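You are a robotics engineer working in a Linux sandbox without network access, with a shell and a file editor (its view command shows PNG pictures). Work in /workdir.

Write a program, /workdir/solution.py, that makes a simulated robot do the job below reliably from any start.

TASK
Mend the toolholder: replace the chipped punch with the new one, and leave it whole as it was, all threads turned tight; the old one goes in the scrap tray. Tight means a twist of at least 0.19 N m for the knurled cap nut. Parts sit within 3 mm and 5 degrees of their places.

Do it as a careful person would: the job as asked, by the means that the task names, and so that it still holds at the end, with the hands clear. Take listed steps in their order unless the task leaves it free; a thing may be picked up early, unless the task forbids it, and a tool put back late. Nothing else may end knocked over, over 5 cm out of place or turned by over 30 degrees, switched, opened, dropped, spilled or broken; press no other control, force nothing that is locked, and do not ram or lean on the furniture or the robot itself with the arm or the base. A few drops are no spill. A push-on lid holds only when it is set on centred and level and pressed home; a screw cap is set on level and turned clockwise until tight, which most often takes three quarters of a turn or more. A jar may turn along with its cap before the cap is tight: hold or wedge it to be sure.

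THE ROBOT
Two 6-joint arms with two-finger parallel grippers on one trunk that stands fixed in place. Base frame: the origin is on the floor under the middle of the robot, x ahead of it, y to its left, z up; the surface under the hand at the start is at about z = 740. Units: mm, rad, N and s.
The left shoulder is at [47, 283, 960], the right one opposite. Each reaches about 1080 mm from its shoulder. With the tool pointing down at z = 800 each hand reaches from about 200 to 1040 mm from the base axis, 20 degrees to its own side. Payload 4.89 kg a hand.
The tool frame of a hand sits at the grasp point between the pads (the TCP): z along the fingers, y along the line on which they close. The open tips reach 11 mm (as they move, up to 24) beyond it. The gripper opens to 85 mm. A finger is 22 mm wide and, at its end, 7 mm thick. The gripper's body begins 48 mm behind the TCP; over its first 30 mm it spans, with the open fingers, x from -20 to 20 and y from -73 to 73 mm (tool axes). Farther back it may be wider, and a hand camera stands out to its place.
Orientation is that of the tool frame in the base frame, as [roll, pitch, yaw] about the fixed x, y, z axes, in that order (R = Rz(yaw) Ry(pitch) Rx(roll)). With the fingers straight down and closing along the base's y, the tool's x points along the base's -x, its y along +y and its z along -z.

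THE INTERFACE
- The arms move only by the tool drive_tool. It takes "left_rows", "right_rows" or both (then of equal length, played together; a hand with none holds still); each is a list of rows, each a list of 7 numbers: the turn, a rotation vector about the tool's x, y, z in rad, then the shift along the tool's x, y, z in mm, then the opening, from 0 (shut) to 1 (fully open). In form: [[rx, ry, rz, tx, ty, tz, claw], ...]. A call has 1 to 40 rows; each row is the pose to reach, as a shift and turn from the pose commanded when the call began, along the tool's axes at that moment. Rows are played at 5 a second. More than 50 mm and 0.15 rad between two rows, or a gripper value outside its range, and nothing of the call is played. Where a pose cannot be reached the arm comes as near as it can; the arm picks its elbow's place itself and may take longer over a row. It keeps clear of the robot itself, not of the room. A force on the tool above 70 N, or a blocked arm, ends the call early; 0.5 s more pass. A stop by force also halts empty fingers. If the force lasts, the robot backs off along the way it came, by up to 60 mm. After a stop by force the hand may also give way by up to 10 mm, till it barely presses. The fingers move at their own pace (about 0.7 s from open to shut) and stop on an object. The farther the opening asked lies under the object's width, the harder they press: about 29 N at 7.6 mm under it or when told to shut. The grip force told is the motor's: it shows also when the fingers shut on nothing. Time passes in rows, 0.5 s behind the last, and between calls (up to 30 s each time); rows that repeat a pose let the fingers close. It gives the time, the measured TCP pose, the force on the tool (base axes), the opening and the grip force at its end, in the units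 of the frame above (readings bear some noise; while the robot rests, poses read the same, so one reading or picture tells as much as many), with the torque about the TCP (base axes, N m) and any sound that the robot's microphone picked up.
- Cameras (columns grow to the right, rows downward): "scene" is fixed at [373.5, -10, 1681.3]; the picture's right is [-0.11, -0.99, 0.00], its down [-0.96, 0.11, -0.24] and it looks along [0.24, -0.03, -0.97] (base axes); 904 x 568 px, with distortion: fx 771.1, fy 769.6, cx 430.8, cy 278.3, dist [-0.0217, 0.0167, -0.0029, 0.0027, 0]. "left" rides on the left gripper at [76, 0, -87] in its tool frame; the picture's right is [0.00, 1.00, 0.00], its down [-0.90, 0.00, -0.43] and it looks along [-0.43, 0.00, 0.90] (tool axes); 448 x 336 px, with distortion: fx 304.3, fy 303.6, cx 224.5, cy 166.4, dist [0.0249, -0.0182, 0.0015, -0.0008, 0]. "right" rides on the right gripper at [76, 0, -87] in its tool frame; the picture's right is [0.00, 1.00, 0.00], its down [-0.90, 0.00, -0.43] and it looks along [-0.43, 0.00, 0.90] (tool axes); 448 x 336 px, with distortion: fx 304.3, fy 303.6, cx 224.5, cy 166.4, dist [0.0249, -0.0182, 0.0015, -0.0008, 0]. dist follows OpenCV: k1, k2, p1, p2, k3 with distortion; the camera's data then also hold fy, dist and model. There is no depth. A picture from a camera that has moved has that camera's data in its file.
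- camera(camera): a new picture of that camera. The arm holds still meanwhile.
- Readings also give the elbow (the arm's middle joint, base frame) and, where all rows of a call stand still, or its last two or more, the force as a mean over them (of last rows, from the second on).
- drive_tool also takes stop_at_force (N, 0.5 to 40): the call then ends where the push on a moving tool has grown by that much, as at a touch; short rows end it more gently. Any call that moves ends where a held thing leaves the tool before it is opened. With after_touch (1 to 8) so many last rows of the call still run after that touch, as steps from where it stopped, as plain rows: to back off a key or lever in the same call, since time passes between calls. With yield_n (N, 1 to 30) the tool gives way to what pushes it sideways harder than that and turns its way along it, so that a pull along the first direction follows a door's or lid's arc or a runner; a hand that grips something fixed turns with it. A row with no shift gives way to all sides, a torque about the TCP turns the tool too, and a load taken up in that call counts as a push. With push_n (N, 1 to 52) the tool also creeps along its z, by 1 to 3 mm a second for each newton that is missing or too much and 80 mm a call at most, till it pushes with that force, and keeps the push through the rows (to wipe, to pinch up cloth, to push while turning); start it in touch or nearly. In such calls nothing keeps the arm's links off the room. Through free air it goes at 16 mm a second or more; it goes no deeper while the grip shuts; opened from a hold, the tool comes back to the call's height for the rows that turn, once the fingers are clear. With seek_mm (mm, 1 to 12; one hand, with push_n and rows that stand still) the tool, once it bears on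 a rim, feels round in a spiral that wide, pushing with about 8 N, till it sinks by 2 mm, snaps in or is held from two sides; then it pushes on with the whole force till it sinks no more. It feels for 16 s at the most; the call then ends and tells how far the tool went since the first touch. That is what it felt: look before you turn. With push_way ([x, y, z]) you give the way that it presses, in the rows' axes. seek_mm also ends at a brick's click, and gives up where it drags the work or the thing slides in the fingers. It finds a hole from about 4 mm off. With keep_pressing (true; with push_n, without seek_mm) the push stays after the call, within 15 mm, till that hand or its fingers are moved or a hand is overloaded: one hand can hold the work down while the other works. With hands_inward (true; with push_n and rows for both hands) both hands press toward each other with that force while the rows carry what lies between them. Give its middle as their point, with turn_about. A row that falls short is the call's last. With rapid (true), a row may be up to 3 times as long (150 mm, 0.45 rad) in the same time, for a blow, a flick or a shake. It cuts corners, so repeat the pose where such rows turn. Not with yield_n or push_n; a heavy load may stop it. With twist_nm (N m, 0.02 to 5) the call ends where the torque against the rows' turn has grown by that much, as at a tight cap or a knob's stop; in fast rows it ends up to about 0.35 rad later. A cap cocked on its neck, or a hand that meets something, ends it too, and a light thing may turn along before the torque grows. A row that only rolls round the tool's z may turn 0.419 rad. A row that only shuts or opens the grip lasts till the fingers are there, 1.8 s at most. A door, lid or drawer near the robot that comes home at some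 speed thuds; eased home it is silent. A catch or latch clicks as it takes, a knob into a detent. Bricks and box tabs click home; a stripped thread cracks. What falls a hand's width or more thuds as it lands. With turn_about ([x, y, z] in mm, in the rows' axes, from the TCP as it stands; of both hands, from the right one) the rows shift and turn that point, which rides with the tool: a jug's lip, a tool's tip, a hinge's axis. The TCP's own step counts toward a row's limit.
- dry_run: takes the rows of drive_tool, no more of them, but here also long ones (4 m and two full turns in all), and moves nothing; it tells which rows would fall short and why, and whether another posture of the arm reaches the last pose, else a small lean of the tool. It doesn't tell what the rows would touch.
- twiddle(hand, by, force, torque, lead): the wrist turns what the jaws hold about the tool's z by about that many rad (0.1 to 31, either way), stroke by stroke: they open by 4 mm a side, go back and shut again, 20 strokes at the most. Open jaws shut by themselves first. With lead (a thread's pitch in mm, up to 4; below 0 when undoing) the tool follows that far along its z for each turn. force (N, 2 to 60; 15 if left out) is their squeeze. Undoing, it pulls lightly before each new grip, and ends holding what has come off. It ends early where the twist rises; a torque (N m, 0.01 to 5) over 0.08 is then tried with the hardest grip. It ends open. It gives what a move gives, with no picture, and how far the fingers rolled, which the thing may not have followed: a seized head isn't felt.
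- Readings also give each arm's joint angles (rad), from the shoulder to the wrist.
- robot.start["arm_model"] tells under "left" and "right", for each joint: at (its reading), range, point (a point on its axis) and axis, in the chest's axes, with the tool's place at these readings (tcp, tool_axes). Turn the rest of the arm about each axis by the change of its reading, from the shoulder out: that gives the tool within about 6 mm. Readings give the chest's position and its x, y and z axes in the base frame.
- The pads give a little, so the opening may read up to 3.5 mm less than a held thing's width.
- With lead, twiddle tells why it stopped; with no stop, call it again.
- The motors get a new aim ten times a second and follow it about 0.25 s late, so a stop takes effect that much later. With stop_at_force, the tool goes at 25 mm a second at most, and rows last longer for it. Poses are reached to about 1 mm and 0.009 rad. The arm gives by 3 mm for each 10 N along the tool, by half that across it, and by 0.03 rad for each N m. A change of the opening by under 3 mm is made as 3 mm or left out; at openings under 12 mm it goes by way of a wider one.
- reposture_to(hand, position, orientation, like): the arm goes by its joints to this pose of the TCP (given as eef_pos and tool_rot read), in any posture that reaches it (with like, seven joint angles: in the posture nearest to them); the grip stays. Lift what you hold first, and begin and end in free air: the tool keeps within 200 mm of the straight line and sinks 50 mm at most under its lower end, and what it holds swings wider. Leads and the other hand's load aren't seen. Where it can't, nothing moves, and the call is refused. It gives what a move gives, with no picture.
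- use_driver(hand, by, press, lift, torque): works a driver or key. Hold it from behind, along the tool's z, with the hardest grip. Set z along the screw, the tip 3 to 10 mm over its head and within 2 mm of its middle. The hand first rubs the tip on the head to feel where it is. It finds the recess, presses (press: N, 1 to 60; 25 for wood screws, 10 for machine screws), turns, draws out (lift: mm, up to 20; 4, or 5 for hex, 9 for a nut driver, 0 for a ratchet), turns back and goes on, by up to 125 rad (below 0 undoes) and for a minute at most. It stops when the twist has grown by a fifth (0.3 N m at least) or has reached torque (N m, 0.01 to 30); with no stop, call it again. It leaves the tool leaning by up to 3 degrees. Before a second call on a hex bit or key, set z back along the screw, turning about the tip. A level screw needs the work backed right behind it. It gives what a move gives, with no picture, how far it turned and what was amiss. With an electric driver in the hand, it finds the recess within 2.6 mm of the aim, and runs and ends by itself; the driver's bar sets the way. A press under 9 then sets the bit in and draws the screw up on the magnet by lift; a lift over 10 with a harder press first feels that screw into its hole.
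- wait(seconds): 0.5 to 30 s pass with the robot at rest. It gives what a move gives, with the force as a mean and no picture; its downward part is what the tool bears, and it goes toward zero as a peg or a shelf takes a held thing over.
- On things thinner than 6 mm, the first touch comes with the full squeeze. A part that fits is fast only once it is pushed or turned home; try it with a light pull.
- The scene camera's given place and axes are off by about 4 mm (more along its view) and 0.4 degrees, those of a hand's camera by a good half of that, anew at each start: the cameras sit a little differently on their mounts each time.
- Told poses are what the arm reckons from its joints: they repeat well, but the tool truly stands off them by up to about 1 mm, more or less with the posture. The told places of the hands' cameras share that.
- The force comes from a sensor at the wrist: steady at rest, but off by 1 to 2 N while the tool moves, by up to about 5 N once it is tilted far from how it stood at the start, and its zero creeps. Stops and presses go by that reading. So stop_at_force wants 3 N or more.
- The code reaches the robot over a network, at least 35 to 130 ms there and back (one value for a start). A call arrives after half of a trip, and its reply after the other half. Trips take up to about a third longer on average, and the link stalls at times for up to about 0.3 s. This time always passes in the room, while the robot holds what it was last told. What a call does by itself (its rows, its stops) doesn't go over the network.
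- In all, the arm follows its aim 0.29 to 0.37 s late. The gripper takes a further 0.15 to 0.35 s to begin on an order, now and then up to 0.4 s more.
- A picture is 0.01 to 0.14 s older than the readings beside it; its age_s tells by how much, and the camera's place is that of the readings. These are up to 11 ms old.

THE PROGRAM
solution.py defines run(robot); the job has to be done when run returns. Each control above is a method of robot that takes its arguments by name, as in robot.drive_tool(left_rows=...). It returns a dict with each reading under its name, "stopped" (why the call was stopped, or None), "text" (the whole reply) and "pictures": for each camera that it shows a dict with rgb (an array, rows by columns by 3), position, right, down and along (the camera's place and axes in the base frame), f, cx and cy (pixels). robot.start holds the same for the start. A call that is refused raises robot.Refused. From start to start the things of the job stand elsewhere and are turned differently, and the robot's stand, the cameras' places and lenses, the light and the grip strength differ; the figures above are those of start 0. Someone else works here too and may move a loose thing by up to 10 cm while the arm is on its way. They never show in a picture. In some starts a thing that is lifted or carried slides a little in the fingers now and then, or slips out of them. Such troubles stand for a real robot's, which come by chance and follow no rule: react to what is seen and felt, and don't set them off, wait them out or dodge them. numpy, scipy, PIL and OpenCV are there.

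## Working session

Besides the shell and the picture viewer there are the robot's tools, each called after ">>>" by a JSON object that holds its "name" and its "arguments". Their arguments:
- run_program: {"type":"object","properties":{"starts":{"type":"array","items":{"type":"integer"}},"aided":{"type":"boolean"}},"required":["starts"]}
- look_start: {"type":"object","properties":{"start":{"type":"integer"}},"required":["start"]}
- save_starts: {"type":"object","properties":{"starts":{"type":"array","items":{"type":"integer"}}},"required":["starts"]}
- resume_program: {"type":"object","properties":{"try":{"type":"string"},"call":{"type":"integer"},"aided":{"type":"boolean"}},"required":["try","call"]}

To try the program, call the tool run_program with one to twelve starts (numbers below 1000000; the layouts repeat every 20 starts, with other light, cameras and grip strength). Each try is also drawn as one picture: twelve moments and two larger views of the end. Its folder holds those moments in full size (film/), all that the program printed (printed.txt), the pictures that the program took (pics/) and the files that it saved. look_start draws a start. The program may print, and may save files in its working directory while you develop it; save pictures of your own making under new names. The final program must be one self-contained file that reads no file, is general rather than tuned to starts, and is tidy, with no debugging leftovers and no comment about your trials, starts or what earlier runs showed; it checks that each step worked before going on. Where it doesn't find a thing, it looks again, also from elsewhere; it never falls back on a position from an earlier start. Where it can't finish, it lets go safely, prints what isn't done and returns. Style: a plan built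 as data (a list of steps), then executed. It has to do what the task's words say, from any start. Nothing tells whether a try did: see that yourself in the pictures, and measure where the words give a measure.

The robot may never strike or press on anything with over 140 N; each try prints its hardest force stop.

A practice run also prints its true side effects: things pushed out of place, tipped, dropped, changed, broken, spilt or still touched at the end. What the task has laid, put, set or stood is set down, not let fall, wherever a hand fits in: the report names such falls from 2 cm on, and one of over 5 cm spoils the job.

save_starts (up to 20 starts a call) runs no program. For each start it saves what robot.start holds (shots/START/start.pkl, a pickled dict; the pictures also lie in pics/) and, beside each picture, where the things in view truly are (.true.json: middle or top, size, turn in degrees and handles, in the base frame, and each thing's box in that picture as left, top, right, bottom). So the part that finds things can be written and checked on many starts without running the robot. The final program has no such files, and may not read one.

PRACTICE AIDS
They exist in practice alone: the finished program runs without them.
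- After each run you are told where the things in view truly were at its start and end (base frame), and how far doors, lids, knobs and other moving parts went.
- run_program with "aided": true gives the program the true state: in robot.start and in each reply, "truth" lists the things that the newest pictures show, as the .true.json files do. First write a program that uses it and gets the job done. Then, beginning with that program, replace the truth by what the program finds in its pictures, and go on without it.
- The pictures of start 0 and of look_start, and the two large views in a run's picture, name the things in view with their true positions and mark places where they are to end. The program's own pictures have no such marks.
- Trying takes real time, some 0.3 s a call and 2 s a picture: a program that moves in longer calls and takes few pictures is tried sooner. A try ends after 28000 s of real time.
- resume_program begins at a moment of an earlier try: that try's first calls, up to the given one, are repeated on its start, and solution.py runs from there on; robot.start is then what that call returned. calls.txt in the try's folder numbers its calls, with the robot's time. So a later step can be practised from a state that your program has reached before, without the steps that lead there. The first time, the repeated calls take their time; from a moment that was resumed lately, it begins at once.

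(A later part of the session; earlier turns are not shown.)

```bash
cd /workdir; cat > dev/base.py <<'E'
import math, pickle
import numpy as np, cv2
from scipy.spatial.transform import Rotation as Rot

def down(yaw=0.0):
    return Rot.from_euler('z', yaw).as_matrix() @ np.diag([-1.0, 1.0, -1.0])

class Arm:
    def __init__(s, robot, side):
        s.robot, s.side = robot, side
        s.take(robot.start)
        s.p, s.R = s.pos.copy(), s.rot.copy()
        s.claw = min(1.0, s.width / 85)
    def take(s, r):
        s.r = r
        s.pos = np.array(r[s.side + '_eef_pos'], float)
        s.rot = Rot.from_euler('xyz', r[s.side + '_tool_rot']).as_matrix()
        s.force = np.array(r[s.side + '_force'], float)
        s.torque = np.array(r[s.side + '_ft_torque'], float)
        s.width = r[s.side + '_width']
    def sync(s):
        s.p, s.R = s.pos.copy(), s.rot.copy()
    def show(s, tag=''):
        r = s.r
        print(tag, 't=%.1f' % r['clock'], 'pos', s.pos, 'cmd', s.p.round(1), 'rot', r[s.side + '_tool_rot'], 'F', s.force, 'T', s.torque, 'w', s.width, 'g', r[s.side + '_finger_force'], 'stop', r['stopped'])
    def move(s, p=None, R=None, claw=None, step=40, rstep=0.13, hold=0, **kw):
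        p = s.p if p is None else np.array(p, float)
        R = s.R if R is None else R
        if claw is not None: s.claw = claw
        d = s.R.T @ (p - s.p)
        w = Rot.from_matrix(s.R.T @ R).as_rotvec()
        n = max(1, math.ceil(np.linalg.norm(d) / step), math.ceil(np.linalg.norm(w) / rstep))
        rows = [[*(w * k / n), *(d * k / n), s.claw] for k in range(1, n + 1)]
        rows += [rows[-1]] * hold
        r = s.robot.drive_tool(**{s.side + '_rows': [[float(x) for x in a] for a in rows]}, **kw)
        s.take(r)
        s.p, s.R = p.copy(), R.copy()
        if r['stopped'] or 'push_n' in kw: s.sync()
        return r
    def look(s):
        return s.robot.camera(camera=s.side)

def truth(r):
    return {t['name']: t for t in r.get('truth', [])}
E
cat > dev/e1.py <<'E'
def run(robot):
    print(robot.start['truth'] if 'truth' in robot.start else None)
    L = Arm(robot, 'left'); Rr = Arm(robot, 'right')
    H = np.array([610., 10, 0])
    Rr.move([500, -380, 1050], down()); Rr.show()
    r = L.move(H + [0, 0, 950], down()); L.show(); print(r['text']); print(r.keys(), r['pictures'].keys())
    r = L.look(); print(r['text']); print(r.keys())
    L.move(H + [0, 0, 870], down()); L.show(); L.look()
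    L.move(H + [0, 0, 812], down()); L.show(); L.look()
    r = L.move(claw=0.3, hold=3); L.show(); print(r['text'])
    L.look()
    r = robot.twiddle(hand='left', by=-20, force=30, lead=-2, torque=1.0); L.take(r); L.sync(); print(r['text'])
    L.look()
E
cat dev/base.py dev/e1.py > solution.py
```

```text
(no output)
```

>>> {"name": "run_program", "arguments": {"starts": [0], "aided": true}}

```text
start 0: the program ran to its end; ended at 80 s after 11 calls; force stops 0; side effects: none; picture: runs/003_start0/film.png
truly, at the start (base frame, mm): punch middle [629.0, 145.0, 789.0], turned 171.0 degrees; knurled cap nut middle [610.0, 10.0, 805.0], turned -90.0 degrees; chipped punch middle [610.0, 10.0, 807.0], turned -90.0 degrees; holder scrap top [620.0, -185.0, 756.0], turned -90.0 degrees; scrap tray middle [620.0, -185.0, 766.0], turned -90.0 degrees; toolholder middle [610.0, 10.0, 774.0], turned -90.0 degrees; toolholder board middle [610.0, 10.0, 749.0], turned -90.0 degrees; toolholder leaflet middle [866.0, -9.0, 873.0], turned -89.0 degrees
truly, at the end (base frame, mm): thrust washer middle [610.0, 10.0, 812.0], turned -89.0 degrees; knurled cap nut middle [610.0, 10.0, 808.0], turned 40.0 degrees; chipped punch middle [610.0, 10.0, 807.0], turned -89.0 degrees; holder scrap top [620.0, -185.0, 756.0], turned -90.0 degrees; toolholder middle [610.0, 10.0, 774.0], turned -89.0 degrees; toolholder board middle [610.0, 10.0, 749.0], turned -90.0 degrees; scrap tray middle [620.0, -185.0, 766.0], turned -90.0 degrees; toolholder leaflet middle [866.0, -9.0, 873.0], turned -89.0 degrees; cloth middle [526.0, -670.0, 761.0], its own corners [[436.0, -755.0, 750.0], [436.0, -649.0, 747.0], [604.0, -665.0, 741.0], [538.0, -773.0,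 746.0]], 23% lying open
_eef_pos', 'left_tool_rot', 'left_force', 'left_ft_torque', 'left_width', 'left_finger_force', 'left_joint angles', 'left_elbow', 'right_eef_pos', 'right_tool_rot', 'right_force', 'right_ft_torque', 'right_width', 'right_finger_force', 'right_joint angles', 'right_elbow', "left joints allow a turn about the tool's z of", 'chest position', 'chest axes', 'truth', 'pictures']) dict_keys([])
taken
dict_keys(['stopped', 'text', 'taken', 'truth', 'pictures'])
 t=5.1 pos [609.6   9.8 870.5] cmd [610.  10. 870.] rot [3.141, -0.002, -3.142] F [-1.1  0.5  0.8] T [-0.09 -0.16  0.01] w 85.1 g 0.0 stop None
 t=6.2 pos [609.3   9.7 812.3] cmd [610.  10. 812.] rot [3.141, -0.002, -3.142] F [-1.1  0.8  0.6] T [-0.09 -0.16  0.01] w 85.1 g 0.1 stop None
 t=8.5 pos [609.2   9.8 811.9] cmd [610.  10. 812.] rot [3.141, -0.002, -3.142] F [-0.8  0.7  0.5] T [-0.07 -0.14  0.01] w 48.8 g 29.1 stop None
clock: 8.5
left_eef_pos: [609.2, 9.8, 811.9]
left_tool_rot: [3.141, -0.002, -3.142]
left_force: [-0.8, 0.7, 0.5]
left_mean force: [-0.68, 0.83, 0.19]
left_ft_torque: [-0.07, -0.14, 0.01]
left_width: 48.8
left_finger_force: 29.1
left_joint angles: [0.445, 0.667, 0.0, 1.564, 2.229, 1.571, 0.443]
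left_elbow: [293.9, 301.0, 1294.0]
right_eef_pos: [499.7, -379.4, 1050.1]
right_tool_rot: [3.142, 0.0, 3.142]
right_force: [0.2, 0.3, 0.0]
right_mean force: [-0.01, 0.27, -0.2]
right_ft_torque: [-0.05, 0.04, 0.0]
right_width: 85.1
right_finger_force: 0.0
right_joint angles: [-0.216, -0.145, 0.0, 1.943, 1.799, 1.571, -0.216]
right_elbow: [2.0, -400.0, 1380.8]
left joints allow a turn about the tool's z of: [3.491, -2.618]
chest position: [-0.1, 0.1, 960.1]
chest axes: [[1.0, 0.0, 0.0], [0.0, 1.0, 0.0], [0.0, 0.0, 1.0]]
clock: 79.5
left_eef_pos: [609.4, 9.8, 816.4]
left_tool_rot: [-3.138, 0.007, -0.872]
left_force: [-1.0, 1.2, 0.4]
left_mean force: [-1.07, 1.08, 0.47]
left_ft_torque: [-0.15, -0.14, -0.01]
left_width: 73.6
left_finger_force: 0.0
left_joint angles: [0.447, 0.661, 0.0, 1.557, 2.213, 1.576, 2.716]
left_elbow: [292.0, 301.0, 1295.2]
right_eef_pos: [499.7, -379.4, 1050.1]
right_tool_rot: [3.142, 0.0, 3.142]
right_force: [0.1, 0.4, 0.0]
right_mean force: [0.0, 0.32, -0.14]
right_ft_torque: [-0.06, 0.03, 0.0]
right_width: 85.1
right_finger_force: 0.0
right_joint angles: [-0.216, -0.145, 0.0, 1.943, 1.799, 1.571, -0.216]
right_elbow: [2.0, -400.0, 1380.8]
chest position: [-0.1, 0.1, 960.1]
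chest axes: [[1.0, 0.0, 0.0], [0.0, 1.0, 0.0], [0.0, 0.0, 1.0]]
fingers rolled: -14.835
strokes: 6
```

```bash
cd /workdir; ls runs/003_start0 runs/003_start0/pics; cat runs/003_start0/calls.txt; head -c 2500 runs/003_start0/printed.txt; cat > dev/tile.py <<'E'
import sys,cv2,numpy as np
# tile.py out scale cols files...
out,sc,cols=sys.argv[1],float(sys.argv[2]),int(sys.argv[3])
ims=[]
for f in sys.argv[4:]:
    im=cv2.imread(f)
    if im.shape[1]>500: im=cv2.resize(im,(448,336),interpolation=cv2.INTER_AREA)
    im=cv2.resize(im,None,fx=sc,fy=sc,interpolation=cv2.INTER_CUBIC)
    cv2.putText(im,'/'.join(f.split('/')[-3::2])[:-4],(5,15),0,0.5,(0,0,255),1)
    ims.append(im)
while len(ims)%cols: ims.append(np.zeros_like(ims[0]))
cv2.imwrite(out,np.vstack([np.hstack(ims[i:i+cols]) for i in range(0,len(ims),cols)]))
E
python3 dev/tile.py dev/z.png 1.6 2 $(ls runs/003_start0/pics/*left.png | tail -5)
```

```text
runs/003_start0:
calls.txt
film
film.png
pics
printed.txt
solution.py

runs/003_start0/pics:
000_left.json
000_left.png
000_right.json
000_right.png
000_scene.json
000_scene.png
003_left.json
003_left.png
006_left.json
006_left.png
008_left.json
008_left.png
010_left.json
010_left.png
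013_left.json
013_left.png
1 1.7 s drive_tool
2 4.0 s drive_tool
3 4.0 s camera
4 5.1 s drive_tool
5 5.1 s camera
6 6.2 s drive_tool
7 6.2 s camera
8 8.5 s drive_tool
9 8.5 s camera
10 79.5 s twiddle
11 79.5 s camera
[{'name': 'punch', 'centre': [629.0, 145.0, 789.0], 'size': [21.0, 21.0, 74.0], 'yaw': 171.0, 'tilt': 0, 'foot_top_z': [752.0, 826.0]}, {'name': 'knurled cap nut', 'centre': [610.0, 10.0, 805.0], 'size': [49.0, 49.0, 33.0], 'yaw': -90.0, 'tilt': 0, 'foot_top_z': [788.0, 821.0]}, {'name': 'chipped punch', 'centre': [610.0, 10.0, 807.0], 'size': [21.0, 21.0, 74.0], 'yaw': -90.0, 'tilt': 0, 'foot_top_z': [770.0, 844.0]}, {'name': 'holder scrap', 'top': [620.0, -185.0, 756.0], 'size': [124.0, 104.0], 'yaw': -90.0}, {'name': 'scrap tray', 'centre': [620.0, -185.0, 766.0], 'size': [130.0, 110.0, 28.0], 'yaw': -90.0, 'tilt': 0, 'foot_top_z': [752.0, 780.0]}, {'name': 'toolholder', 'centre': [610.0, 10.0, 774.0], 'size': [104.0, 72.0, 44.0], 'yaw': -90.0, 'tilt': 0, 'foot_top_z': [752.0, 796.0]}, {'name': 'toolholder board', 'centre': [610.0, 10.0, 749.0], 'size': [580.0, 260.0, 19.0], 'yaw': -90.0, 'tilt': 0, 'foot_top_z': [740.0, 759.0]}, {'name': 'toolholder leaflet', 'centre': [866.0, -9.0, 873.0], 'size': [420.0, 193.0, 265.0], 'yaw': -89.0, 'tilt': 0, 'foot_top_z': [740.0, 1005.0]}]
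 t=1.7 pos [ 499.7 -379.4 1050.1] cmd [ 500. -380. 1050.] rot [3.138, 0.004, 3.142] F [ 0.6  0.3 -0.6] T [-0.03  0.11  0.  ] w 85.1 g 0.0 stop None
 t=4.0 pos [609.6   9.4 949.6] cmd [610.  10. 950.] rot [3.138, -0.002, 3.141] F [-0.9  0.1  0.5] T [-0.01 -0.14  0.01] w 85.1 g 0.0 stop None
clock: 4.0
left_eef_pos: [609.6, 9.4, 949.6]
left_tool_rot: [3.138, -0.002, 3.141]
left_force: [-0.9, 0.1, 0.5]
left_ft_torque: [-0.01, -0.14, 0.01]
left_width: 85.1
left_finger_force: 0.0
left_joint angles: [0.445, 0.51, 0.0, 1.424, 1.93, 1.573, 0.445]
left_elbow: [244.0, 324.0, 1331.0]
right_eef_pos: [499.5, -379.4, 1050.2]
right_tool_rot: [3.142, 0.0, 3.142]
right_force: [0.3, -0.2, 0.1]
right_ft_torque: [0.02, 0.07, 0.0]
right_width: 85.1
right_finger_force: 0.0
right_joint angles: [-0.216, -0.145, 0.0, 1.943, 1.799, 1.571, -0.216]
right_elbow: [2.0, -400.0, 1380.8]
left joints allow a turn about the tool's z of: [3.491, -2.618]
chest position: [-0.2, 0.1, 960.1]
chest axes: [[1.0, -0.0001, 0.0001], [0.0001, 1.0, -0.0001], [-0.0001, 0.0001, 1.0]]
dict_keys(['stopped', 'text', 'clock', 'left_eef_pos', 'left_tool_rot', 'left_force', 'left_ft_torque', 'left_width', 'left_finger_force', 'left_joint angles', 'left_elbow', 'right_eef_pos', 'right_tool_rot', 'right_force', 'right_ft_torque', 'right_width', 'right_finger_force', 'right_joint angles', 'right_elbow', "left joints allow a turn about t
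```

View /workdir/dev/z.png

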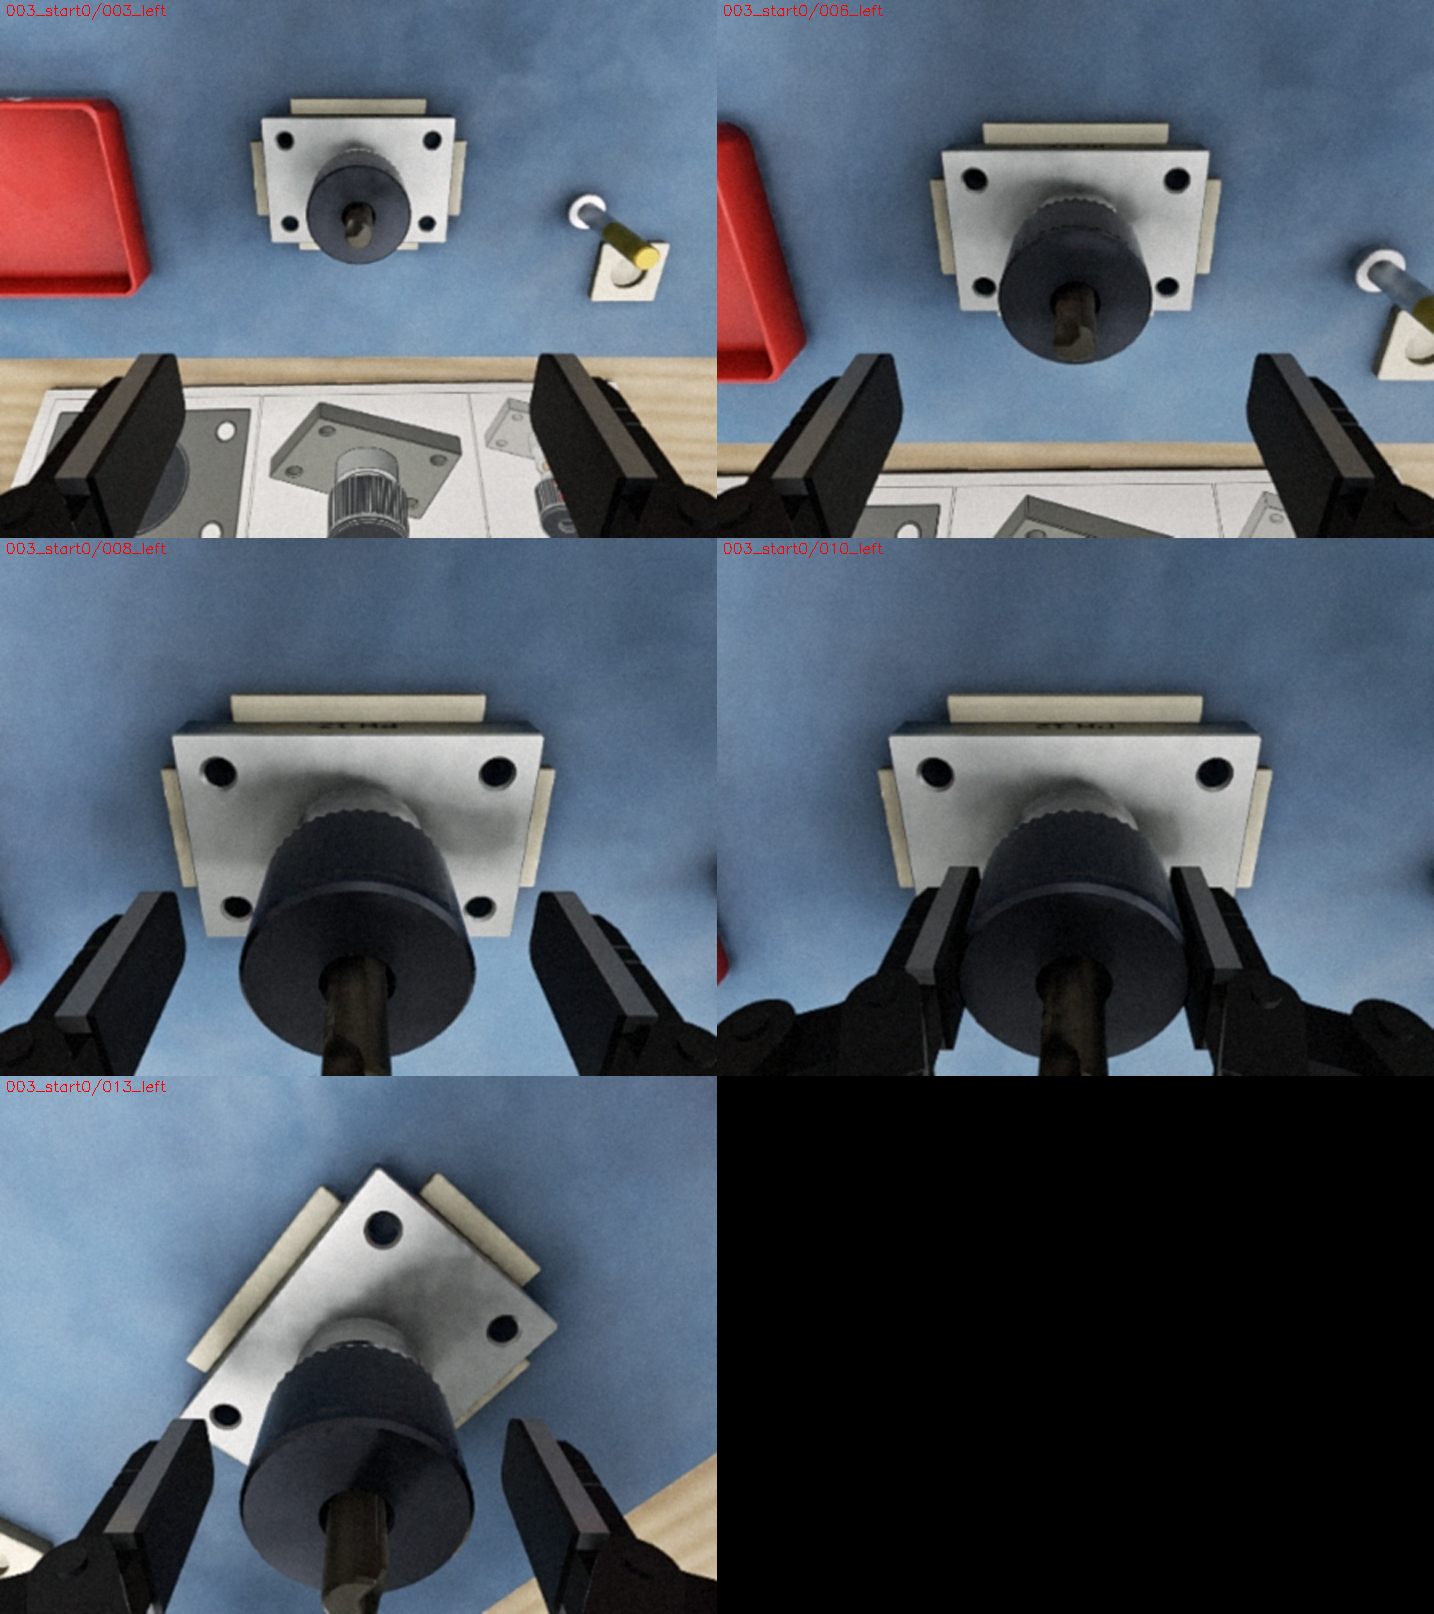

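```bash
cd /workdir; cat > dev/e2.py <<'E'
def tr(r):
    for t in r.get('truth', []):
        if t['name'] not in ('holder scrap','scrap tray','toolholder board','toolholder leaflet','cloth'):
            print('     ', t['name'], t.get('centre'), t.get('size'), t.get('yaw'), t.get('tilt'), t.get('foot_top_z'))
def run(robot):
    L = Arm(robot, 'left')
    H = np.array([610., 10, 0])
    for k in range(3):
        r = robot.twiddle(hand='left', by=-20, force=30, lead=-1.5, torque=1.0); L.take(r); L.sync(); L.show(); print(r['text'].split('chest axes')[1])
        tr(L.look())
        if L.width < 52: break
    L.claw = 0.3
    L.move(L.p + [0, 0, 60], stop_at_force=8); L.show()
    tr(L.look())
    L.move(R=down()); L.show()
    tr(L.look())
    L.move([600, 110, L.p[2]]); L.show()
    tr(L.look())
    L.move([540, 110, 800]); L.show()
    L.move([540, 110, 765], stop_at_force=4); L.show()
    L.move(claw=1, hold=3); L.show()
    L.move(L.p + [0,0,100]); tr(L.look())
    L.move([610, 10, 880]); tr(L.look())
    L.move([610, 10, 835]); tr(L.look())
    L.move([570, 10, 835]); tr(L.look())
E
cat dev/base.py dev/e2.py > solution.py
```

```text
(no output)
```

>>> {"name": "resume_program", "arguments": {"try": "runs/003_start0", "call": 10, "aided": true}}

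```text
start 0: the program ran to its end; ended at 162 s after 19 calls; force stops 0; side effects: none; picture: runs/004_start0/film.png
truly, at the start (base frame, mm): punch middle [629.0, 145.0, 789.0], turned 171.0 degrees; knurled cap nut middle [610.0, 10.0, 805.0], turned -90.0 degrees; chipped punch middle [610.0, 10.0, 807.0], turned -90.0 degrees; holder scrap top [620.0, -185.0, 756.0], turned -90.0 degrees; scrap tray middle [620.0, -185.0, 766.0], turned -90.0 degrees; toolholder middle [610.0, 10.0, 774.0], turned -90.0 degrees; toolholder board middle [610.0, 10.0, 749.0], turned -90.0 degrees; toolholder leaflet middle [866.0, -9.0, 873.0], turned -89.0 degrees
truly, at the end (base frame, mm): punch middle [629.0, 145.0, 789.0], turned 171.0 degrees; clamping sleeve middle [610.0, 10.0, 793.0], turned -89.0 degrees; thrust washer middle [610.0, 10.0, 812.0], turned -89.0 degrees; knurled cap nut middle [540.0, 110.0, 768.0], turned -91.0 degrees; chipped punch middle [610.0, 10.0, 807.0], turned -89.0 degrees; holder scrap top [620.0, -185.0, 756.0], turned -90.0 degrees; toolholder middle [610.0, 10.0, 774.0], turned -89.0 degrees; toolholder board middle [610.0, 10.0, 749.0], turned -90.0 degrees; scrap tray middle [620.0, -185.0, 766.0], turned -90.0 degrees; toolholder leaflet middle [866.0, -9.0, 873.0], turned -89.0 degrees; cloth middle [526.0, -670.0, 761.0], its own corners [[436.0, -755.0, 750.0], [436.0, -649.0, 747.0], [604.0, -665.0, 741.0], [538.0, -773.0, 746.0]], 23% lying open
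0] -89.0 0 [752.0, 796.0]
 t=153.3 pos [538.8 110.3 800.4] cmd [540. 110. 800.] rot [3.14, 0.0, 3.142] F [-0.2 -0.5 -2.2] T [ 0.09 -0.03  0.  ] w 48.8 g 28.9 stop None
 t=155.3 pos [539.7 110.1 776.9] cmd [539.7 110.1 776.9] rot [3.14, 0.0, 3.142] F [-0.4  0.4 -2. ] T [-0.06 -0.06  0.02] w 48.8 g 27.9 stop stopped in row 1 (left hand): the force on the tool changed by as much as was asked; the commanded pose now lies on the row's line, as far along as the tool got
 t=157.3 pos [539.6 110.1 777. ] cmd [539.7 110.1 776.9] rot [3.14, 0.0, 3.142] F [-1.   0.3  0.6] T [-0.05 -0.13  0.02] w 85.1 g 0.1 stop None
      punch [629.0, 145.0, 789.0] [21.0, 21.0, 74.0] 171.0 0 [752.0, 826.0]
      thrust washer [610.0, 10.0, 812.0] [31.0, 31.0, 8.0] -89.0 0 [808.0, 816.0]
      knurled cap nut [540.0, 110.0, 768.0] [49.0, 49.0, 33.0] -91.0 0 [752.0, 785.0]
      chipped punch [610.0, 10.0, 807.0] [21.0, 21.0, 74.0] -89.0 0 [770.0, 844.0]
      toolholder [610.0, 10.0, 774.0] [104.0, 72.0, 44.0] -89.0 0 [752.0, 796.0]
      punch [629.0, 145.0, 789.0] [21.0, 21.0, 74.0] 171.0 0 [752.0, 826.0]
      clamping sleeve [610.0, 10.0, 793.0] [21.0, 21.0, 30.0] -89.0 0 [778.0, 808.0]
      thrust washer [610.0, 10.0, 812.0] [31.0, 31.0, 8.0] -89.0 0 [808.0, 816.0]
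      knurled cap nut [540.0, 110.0, 768.0] [49.0, 49.0, 33.0] -91.0 0 [752.0, 785.0]
      chipped punch [610.0, 10.0, 807.0] [21.0, 21.0, 74.0] -89.0 0 [770.0, 844.0]
      toolholder [610.0, 10.0, 774.0] [104.0, 72.0, 44.0] -89.0 0 [752.0, 796.0]
      punch [629.0, 145.0, 789.0] [21.0, 21.0, 74.0] 171.0 0 [752.0, 826.0]
      clamping sleeve [610.0, 10.0, 793.0] [21.0, 21.0, 30.0] -89.0 0 [778.0, 808.0]
      thrust washer [610.0, 10.0, 812.0] [31.0, 31.0, 8.0] -89.0 0 [808.0, 816.0]
      knurled cap nut [540.0, 110.0, 768.0] [49.0, 49.0, 33.0] -91.0 0 [752.0, 785.0]
      chipped punch [610.0, 10.0, 807.0] [21.0, 21.0, 74.0] -89.0 0 [770.0, 844.0]
      toolholder [610.0, 10.0, 774.0] [104.0, 72.0, 44.0] -89.0 0 [752.0, 796.0]
      punch [629.0, 145.0, 789.0] [21.0, 21.0, 74.0] 171.0 0 [752.0, 826.0]
      clamping sleeve [610.0, 10.0, 793.0] [21.0, 21.0, 30.0] -89.0 0 [778.0, 808.0]
      thrust washer [610.0, 10.0, 812.0] [31.0, 31.0, 8.0] -89.0 0 [808.0, 816.0]
      knurled cap nut [540.0, 110.0, 768.0] [49.0, 49.0, 33.0] -91.0 0 [752.0, 785.0]
      chipped punch [610.0, 10.0, 807.0] [21.0, 21.0, 74.0] -89.0 0 [770.0, 844.0]
      toolholder [610.0, 10.0, 774.0] [104.0, 72.0, 44.0] -89.0 0 [752.0, 796.0]
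```

```bash
cd /workdir; grep -v '^      ' runs/004_start0/printed.txt | head -40; cat runs/004_start0/calls.txt;  python3 dev/tile.py dev/z.png 1.5 2 $(ls runs/004_start0/pics/*left.png | tail -8 | sed -n '2p;3p;5,8p')
```

```text
 t=143.3 pos [609.6   9.8 823.8] cmd [609.6   9.8 823.8] rot [3.135, 0.005, -0.878] F [-1.5  0.  -2.3] T [-0.01 -0.22 -0.03] w 48.8 g 28.5 stop it has come off its thread and is still held
: [[1.0, 0.0, 0.0], [0.0, 1.0, 0.0], [0.0, 0.0, 1.0]]
fingers rolled: -12.566
strokes: 5
stopped: it has come off its thread and is still held
 t=146.4 pos [609.    9.9 884.7] cmd [609.6   9.8 883.8] rot [3.135, 0.005, -0.878] F [-1.1  0.6 -2.8] T [-0.11 -0.15  0.  ] w 48.8 g 28.9 stop None
 t=150.7 pos [609.3   9.7 884.5] cmd [609.6   9.8 883.8] rot [3.138, -0.002, -3.135] F [-1.4  0.  -1.8] T [ 0.02 -0.19  0.  ] w 48.8 g 28.4 stop None
 t=152.0 pos [599.1 110.1 884.1] cmd [600.  110.  883.8] rot [-3.141, 0.0, 3.142] F [-0.5  0.3 -2.6] T [-0.03 -0.07  0.  ] w 48.8 g 28.7 stop None
 t=153.3 pos [538.8 110.3 800.4] cmd [540. 110. 800.] rot [3.14, 0.0, 3.142] F [-0.2 -0.5 -2.2] T [ 0.09 -0.03  0.  ] w 48.8 g 28.9 stop None
 t=155.3 pos [539.7 110.1 776.9] cmd [539.7 110.1 776.9] rot [3.14, 0.0, 3.142] F [-0.4  0.4 -2. ] T [-0.06 -0.06  0.02] w 48.8 g 27.9 stop stopped in row 1 (left hand): the force on the tool changed by as much as was asked; the commanded pose now lies on the row's line, as far along as the tool got
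 t=157.3 pos [539.6 110.1 777. ] cmd [539.7 110.1 776.9] rot [3.14, 0.0, 3.142] F [-1.   0.3  0.6] T [-0.05 -0.13  0.02] w 85.1 g 0.1 stop None
1 1.7 s drive_tool
2 4.0 s drive_tool
3 4.0 s camera
4 5.1 s drive_tool
5 5.1 s camera
6 6.2 s drive_tool
7 6.2 s camera
8 8.5 s drive_tool
9 8.5 s camera
10 79.5 s twiddle
11 143.3 s twiddle
12 143.3 s camera
13 146.4 s drive_tool
14 146.4 s camera
15 150.7 s drive_tool
16 150.7 s camera
17 152.0 s drive_tool
18 152.0 s camera
19 153.3 s drive_tool
20 155.3 s drive_tool
21 157.3 s drive_tool
22 158.6 s drive_tool
23 158.6 s camera
24 160.1 s drive_tool
25 160.1 s camera
26 161.2 s drive_tool
27 161.2 s camera
28 162.1 s drive_tool
29 162.1 s camera
```

View /workdir/dev/z.png

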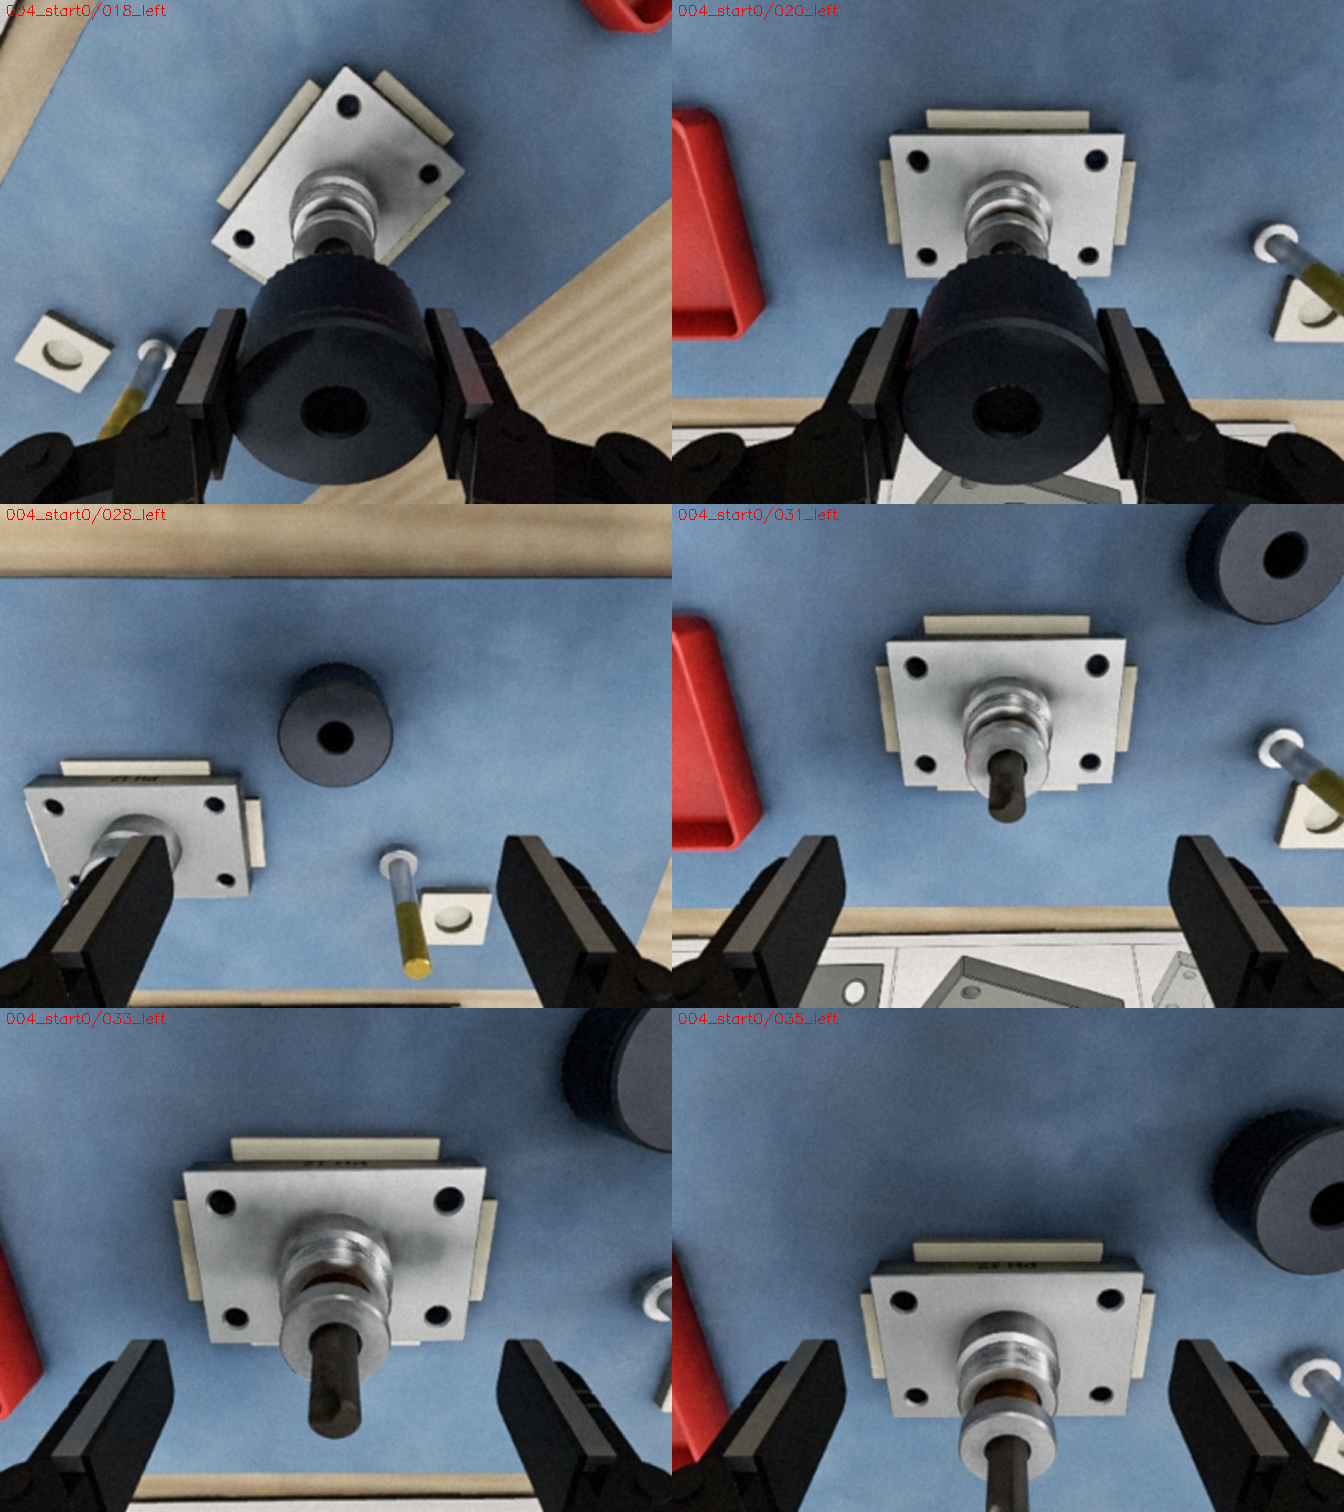

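```bash
cd /workdir; cat >> dev/base.py <<'E'
def tr(r, only=None):
    for t in r.get('truth', []):
        if t['name'] not in ('holder scrap','scrap tray','toolholder board','toolholder leaflet','cloth') and (only is None or t['name'] in only):
            print('     ', t['name'], t.get('centre'), t.get('yaw'), t.get('tilt'), t.get('foot_top_z'))
def Rx(a): return Rot.from_euler('x', a).as_matrix()
def Ry(a): return Rot.from_euler('y', a).as_matrix()
def Rz(a): return Rot.from_euler('z', a).as_matrix()
E
cat > dev/e3.py <<'E'
def run(robot):
    L = Arm(robot, 'left'); R = Arm(robot, 'right')
    L.p = np.array([570., 10, 835]); L.R = down()
    L.move([520, 10, 835]); L.move([520, -30, 800])
    for w in (85, 65, 49, 40, 31, 21, 12, 0):
        L.move([520, -30, 782], claw=w/85, hold=4)
        L.move([520, -30, 755], step=2, stop_at_force=4); L.show('tip %d' % w)
        L.move(L.p + [0,0,8])
    L.move([520, -30, 900], claw=1)
    # right camera looks along +y and a little up
    def camera_pose(target, along, dist):
        along = np.array(along, float); along /= np.linalg.norm(along)
        right = np.cross(along, [0, 0, 1.]); right /= np.linalg.norm(right)
        dn = np.cross(along, right)
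        C = np.column_stack([right, dn, along])
        M = np.array([[0, 1, 0], [-0.903, 0, -0.43], [-0.43, 0, 0.903]]).T
        Rt = Rot.from_matrix(C @ M.T).as_matrix()
        return np.array(target) - along * dist - Rt @ [76, 0, -87], Rt
    def pick(z, w):
        L.move([610, 10, 880], down(), claw=(w + 20) / 85); L.move([610, 10, z], hold=2); L.look()
        L.move(claw=0, hold=5); L.show('grip'); L.look()
        L.move([610, 10, z + 75], stop_at_force=8); L.show('lift'); tr(L.look())
    def put(xy, zz, w):
        L.move([*xy, L.p[2]], down()); L.move([*xy, zz + 6])
        L.move([*xy, zz - 4], step=2, stop_at_force=4); L.show('put')
        L.move(claw=(w + 20) / 85, hold=3); L.move(L.p + [0, 0, 30]); L.look(); L.move(L.p + [0, 0, 50]); tr(L.look())
    def side():
        L.move([560, 10, 1000])
        L.move(R=down() @ Ry(0.0))
        L.move([560, 10, 1000], Rx(-1.0) @ down(-math.pi/2)); L.show('tilted')
        L.look()
        R.look()
        L.move([560, 10, 1000], down())
    p, Rt = camera_pose([560, -10, 990], [0, 1, -0.05], 190)
    print(p, Rt)
    R.move([520, -300, 1050]); R.move(p + [0, -50, 50], Rt); R.move(p + [0,-20,0]); R.show()
    pick(833, 31); L.move([560, 10, 1000]); R.look(); L.move(R=Rx(-0.7) @ down()); R.look(); L.move(R=down()); put([530, 30], 833 - 56, 31)
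    pick(822, 21); L.move([560, 10, 1000]); R.look(); L.move(R=Rx(-0.7) @ down()); R.look(); L.move(R=down()); put([530, 200], 822 - 26, 21)
    pick(836, 12); L.move([560, 10, 1030]); R.look(); L.move(R=Rx(-0.7) @ down()); R.look(); L.move(R=down()); put([530, -50], 836 - 18, 12)
    L.move([610, 10, 880]); L.look(); L.move([660, 10, 830]); L.look()
E
cat dev/base.py dev/e3.py > solution.py
```

```text
(no output)
```

>>> {"name": "resume_program", "arguments": {"try": "runs/004_start0", "call": 29, "aided": true}}

```text
start 0: the program ran to its end; ended at 277 s after 94 calls; force stops 0; side effects: none; picture: runs/005_start0/film.png
truly, at the start (base frame, mm): punch middle [629.0, 145.0, 789.0], turned 171.0 degrees; knurled cap nut middle [610.0, 10.0, 805.0], turned -90.0 degrees; chipped punch middle [610.0, 10.0, 807.0], turned -90.0 degrees; holder scrap top [620.0, -185.0, 756.0], turned -90.0 degrees; scrap tray middle [620.0, -185.0, 766.0], turned -90.0 degrees; toolholder middle [610.0, 10.0, 774.0], turned -90.0 degrees; toolholder board middle [610.0, 10.0, 749.0], turned -90.0 degrees; toolholder leaflet middle [866.0, -9.0, 873.0], turned -89.0 degrees
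truly, at the end (base frame, mm): punch middle [629.0, 145.0, 789.0], turned 171.0 degrees; clamping sleeve middle [532.0, 200.0, 775.0], turned -88.0 degrees; thrust washer middle [531.0, 30.0, 756.0], turned -89.0 degrees; knurled cap nut middle [540.0, 110.0, 768.0], turned -91.0 degrees; chipped punch middle [533.0, 200.0, 789.0], turned -89.0 degrees; holder scrap top [620.0, -185.0, 756.0], turned -90.0 degrees; toolholder middle [610.0, 10.0, 774.0], turned -89.0 degrees; toolholder board middle [610.0, 10.0, 749.0], turned -90.0 degrees; toolholder leaflet middle [866.0, -9.0, 873.0], turned -89.0 degrees; scrap tray middle [620.0, -185.0, 766.0], turned -90.0 degrees
4  10.2 853.2] cmd [609.4  10.2 853.2] rot [3.137, 0.005, -3.141] F [-0.7  0.7 -2.1] T [-0.09 -0.13 -0.03] w 12.0 g 29.1 stop stopped in row 1 (left hand): the held thing left the tool; the commanded pose is now the measured one
      punch [629.0, 145.0, 789.0] 171.0 0 [752.0, 826.0]
      clamping sleeve [610.0, 10.0, 800.0] -88.0 0 [785.0, 815.0]
      thrust washer [531.0, 30.0, 756.0] -89.0 0 [752.0, 760.0]
      knurled cap nut [540.0, 110.0, 768.0] -91.0 0 [752.0, 785.0]
      chipped punch [610.0, 10.0, 814.0] -89.0 0 [777.0, 851.0]
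      toolholder [610.0, 10.0, 774.0] -89.0 0 [752.0, 796.0]
put t=247.4 pos [531.3 199.6 813.9] cmd [531.3 199.6 813.9] rot [3.142, 0.01, -3.14] F [-0.1  0.   1.1] T [-0.06 -0.23  0.  ] w 12.0 g 28.9 stop stopped in row 2 (left hand): the force on the tool changed by as much as was asked; the commanded pose now lies on the row's line, as far along as the tool got
      punch [629.0, 145.0, 789.0] 171.0 0 [752.0, 826.0]
      clamping sleeve [532.0, 200.0, 775.0] -88.0 0 [760.0, 790.0]
      thrust washer [531.0, 30.0, 756.0] -89.0 0 [752.0, 760.0]
      knurled cap nut [540.0, 110.0, 768.0] -91.0 0 [752.0, 785.0]
      chipped punch [533.0, 200.0, 789.0] -89.0 0 [752.0, 826.0]
      toolholder [610.0, 10.0, 774.0] -89.0 0 [752.0, 796.0]
grip t=257.0 pos [608.9  10.2 834.3] cmd [610.  10. 836.] rot [3.14, -0.011, 3.138] F [-1.7  0.3  0.1] T [-0.03 -0.26  0.  ] w 0.0 g 23.3 stop None
lift t=260.7 pos [609.2  10.  909.4] cmd [610.  10. 911.] rot [3.14, -0.011, 3.138] F [-1.1  0.7 -0.7] T [-0.11 -0.15 -0.02] w 0.0 g 23.4 stop None
      punch [629.0, 145.0, 789.0] 171.0 0 [752.0, 826.0]
      clamping sleeve [532.0, 200.0, 775.0] -88.0 0 [760.0, 790.0]
      thrust washer [531.0, 30.0, 756.0] -89.0 0 [752.0, 760.0]
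      knurled cap nut [540.0, 110.0, 768.0] -91.0 0 [752.0, 785.0]
      chipped punch [533.0, 200.0, 789.0] -89.0 0 [752.0, 826.0]
      toolholder [610.0, 10.0, 774.0] -89.0 0 [752.0, 796.0]
put t=270.6 pos [528.3 -49.7 813.3] cmd [530. -50. 814.] rot [3.14, -0.007, 3.138] F [-0.1  0.4  0.3] T [-0.04 -0.03 -0.01] w 0.0 g 22.9 stop None
      punch [629.0, 145.0, 789.0] 171.0 0 [752.0, 826.0]
      clamping sleeve [532.0, 200.0, 775.0] -88.0 0 [760.0, 790.0]
      thrust washer [531.0, 30.0, 756.0] -89.0 0 [752.0, 760.0]
      knurled cap nut [540.0, 110.0, 768.0] -91.0 0 [752.0, 785.0]
      chipped punch [533.0, 200.0, 789.0] -89.0 0 [752.0, 826.0]
      toolholder [610.0, 10.0, 774.0] -89.0 0 [752.0, 796.0]
```

```bash
cd /workdir; cut -c1-220 runs/005_start0/printed.txt | grep -v -e toolholder -e knurled -e '      punch' | head -70; ls runs/005_start0/pics/*.png | xargs -n1 basename | tr '\n' ' '
```

```text
tip 85 t=168.9 pos [519.9 -30.4 762.6] cmd [519.9 -30.4 762.6] rot [-3.141, 0.0, -3.141] F [-1.3  0.3  0.5] T [-0.04 -0.22  0.01] w 85.1 g 0.0 stop stopped in row 13 (left hand): the force on the tool changed by as much 
tip 65 t=173.7 pos [520.1 -29.9 769.5] cmd [520.1 -29.9 769.5] rot [-3.141, 0.0, -3.141] F [-0.7  0.1  1. ] T [-0.02 -0.12  0.02] w 65.3 g 0.2 stop stopped in row 9 (left hand): the force on the tool changed by as much a
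tip 49 t=178.2 pos [520.3 -29.9 772.9] cmd [520.3 -29.9 772.9] rot [-3.141, 0.0, -3.141] F [-1.5  0.2  0. ] T [ 0.   -0.22 -0.01] w 49.3 g 0.0 stop stopped in row 7 (left hand): the force on the tool changed by as much a
tip 40 t=182.5 pos [520.6 -30.  774.3] cmd [520.6 -30.  774.3] rot [-3.141, 0.0, -3.141] F [-1.7  0.9  0.6] T [-0.11 -0.24  0.  ] w 40.3 g 0.1 stop stopped in row 6 (left hand): the force on the tool changed by as much a
tip 31 t=187.2 pos [519.2 -29.8 775.4] cmd [519.2 -29.8 775.4] rot [3.14, 0.0, -3.141] F [-1.   0.7  0.1] T [-0.07 -0.15  0.  ] w 31.2 g 0.0 stop stopped in row 6 (left hand): the force on the tool changed by as much as 
tip 21 t=191.3 pos [520.4 -29.9 775.9] cmd [520.4 -29.9 775.9] rot [3.14, 0.0, -3.141] F [-0.7  0.2 -0.3] T [-0.02 -0.1   0.  ] w 21.1 g 0.0 stop stopped in row 5 (left hand): the force on the tool changed by as much as 
tip 12 t=195.5 pos [520.2 -30.1 776.3] cmd [520.2 -30.1 776.3] rot [3.14, 0.0, -3.141] F [-0.8  0.6  1. ] T [-0.06 -0.11  0.  ] w 12.5 g 0.0 stop stopped in row 5 (left hand): the force on the tool changed by as much as 
tip 0 t=199.6 pos [519.1 -30.  775.8] cmd [519.1 -30.  775.8] rot [3.14, 0.0, -3.141] F [-0.9  0.   0.4] T [ 0.   -0.15  0.  ] w 0.0 g 20.7 stop stopped in row 5 (left hand): the force on the tool changed by as much as w
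[560.         -90.2366085  962.75966037] [[ 1.11022302e-16  1.00000000e+00  2.22044605e-16]
 [-3.84310466e-01 -1.11022302e-16  9.23203913e-01]
 [ 9.23203913e-01 -2.22044605e-16  3.84310466e-01]]
 t=208.5 pos [ 560.3 -112.   964.4] cmd [ 560.  -110.2  962.8] rot [-0.017, -1.173, -1.545] F [ -5.5 -11.4   5.7] T [-0.21  0.73 -0.34] w 85.6 g 0.6 stop None
grip t=213.7 pos [609.9  10.  832.7] cmd [610.  10. 833.] rot [-3.138, -0.002, -3.141] F [-2.2  1.3 -0.1] T [-0.18 -0.31 -0.01] w 30.7 g 28.7 stop None
lift t=217.4 pos [610.4   9.9 908.1] cmd [610.  10. 908.] rot [-3.138, 0.0, -3.141] F [-0.8 -0.4 -0.5] T [ 0.06 -0.11 -0.03] w 30.7 g 28.4 stop None
      clamping sleeve [610.0, 10.0, 793.0] -89.0 0 [778.0, 808.0]
      thrust washer [610.0, 10.0, 887.0] -89.0 0 [883.0, 892.0]
      chipped punch [610.0, 10.0, 807.0] -89.0 0 [770.0, 844.0]
put t=226.8 pos [530.5  29.8 776.7] cmd [530.5  29.8 776.7] rot [-3.138, -0.002, 3.142] F [-1.1  0.9  0.7] T [-0.11 -0.17  0.01] w 30.7 g 28.7 stop stopped in row 5 (left hand): the force on the tool changed by as much a
      clamping sleeve [610.0, 10.0, 793.0] -89.0 0 [778.0, 808.0]
      thrust washer [531.0, 30.0, 756.0] -89.0 0 [752.0, 760.0]
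      chipped punch [610.0, 10.0, 807.0] -89.0 0 [770.0, 844.0]
grip t=236.0 pos [609.7  10.  822.2] cmd [610.  10. 822.] rot [3.137, 0.005, -3.141] F [-1.6  1.1  0.1] T [-0.15 -0.24  0.  ] w 21.1 g 28.9 stop None
lift t=237.8 pos [609.4  10.2 853.2] cmd [609.4  10.2 853.2] rot [3.137, 0.005, -3.141] F [-0.7  0.7 -2.1] T [-0.09 -0.13 -0.03] w 12.0 g 29.1 stop stopped in row 1 (left hand): the held thing left the tool; the commande
      clamping sleeve [610.0, 10.0, 800.0] -88.0 0 [785.0, 815.0]
      thrust washer [531.0, 30.0, 756.0] -89.0 0 [752.0, 760.0]
      chipped punch [610.0, 10.0, 814.0] -89.0 0 [777.0, 851.0]
put t=247.4 pos [531.3 199.6 813.9] cmd [531.3 199.6 813.9] rot [3.142, 0.01, -3.14] F [-0.1  0.   1.1] T [-0.06 -0.23  0.  ] w 12.0 g 28.9 stop stopped in row 2 (left hand): the force on the tool changed by as much as w
      clamping sleeve [532.0, 200.0, 775.0] -88.0 0 [760.0, 790.0]
      thrust washer [531.0, 30.0, 756.0] -89.0 0 [752.0, 760.0]
      chipped punch [533.0, 200.0, 789.0] -89.0 0 [752.0, 826.0]
grip t=257.0 pos [608.9  10.2 834.3] cmd [610.  10. 836.] rot [3.14, -0.011, 3.138] F [-1.7  0.3  0.1] T [-0.03 -0.26  0.  ] w 0.0 g 23.3 stop None
lift t=260.7 pos [609.2  10.  909.4] cmd [610.  10. 911.] rot [3.14, -0.011, 3.138] F [-1.1  0.7 -0.7] T [-0.11 -0.15 -0.02] w 0.0 g 23.4 stop None
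      clamping sleeve [532.0, 200.0, 775.0] -88.0 0 [760.0, 790.0]
      thrust washer [531.0, 30.0, 756.0] -89.0 0 [752.0, 760.0]
      chipped punch [533.0, 200.0, 789.0] -89.0 0 [752.0, 826.0]
put t=270.6 pos [528.3 -49.7 813.3] cmd [530. -50. 814.] rot [3.14, -0.007, 3.138] F [-0.1  0.4  0.3] T [-0.04 -0.03 -0.01] w 0.0 g 22.9 stop None
      clamping sleeve [532.0, 200.0, 775.0] -88.0 0 [760.0, 790.0]
      thrust washer [531.0, 30.0, 756.0] -89.0 0 [752.0, 760.0]
      chipped punch [533.0, 200.0, 789.0] -89.0 0 [752.0, 826.0]
037_left.png 075_left.png 077_left.png 079_left.png 081_right.png 084_right.png 091_left.png 093_left.png 097_left.png 099_left.png 101_left.png 103_right.png 105_right.png 113_left.png 115_left.png 118_left.png 120_left.png 123_left.png 125_right.png 127_right.png 134_left.png 137_left.png 139_left.png 141_left.png 
```

```bash
cd /workdir; P=runs/005_start0/pics; python3 dev/tile.py dev/z.png 1.1 3 $P/{075_left,077_left,079_left,081_right,084_right,091_left,093_left,097_left,099_left,101_left,103_right,105_right}.png;  python3 dev/tile.py dev/z2.png 1.5 2 $P/{113_left,115_left,139_left,141_left}.png
```

```text
(no output)
```

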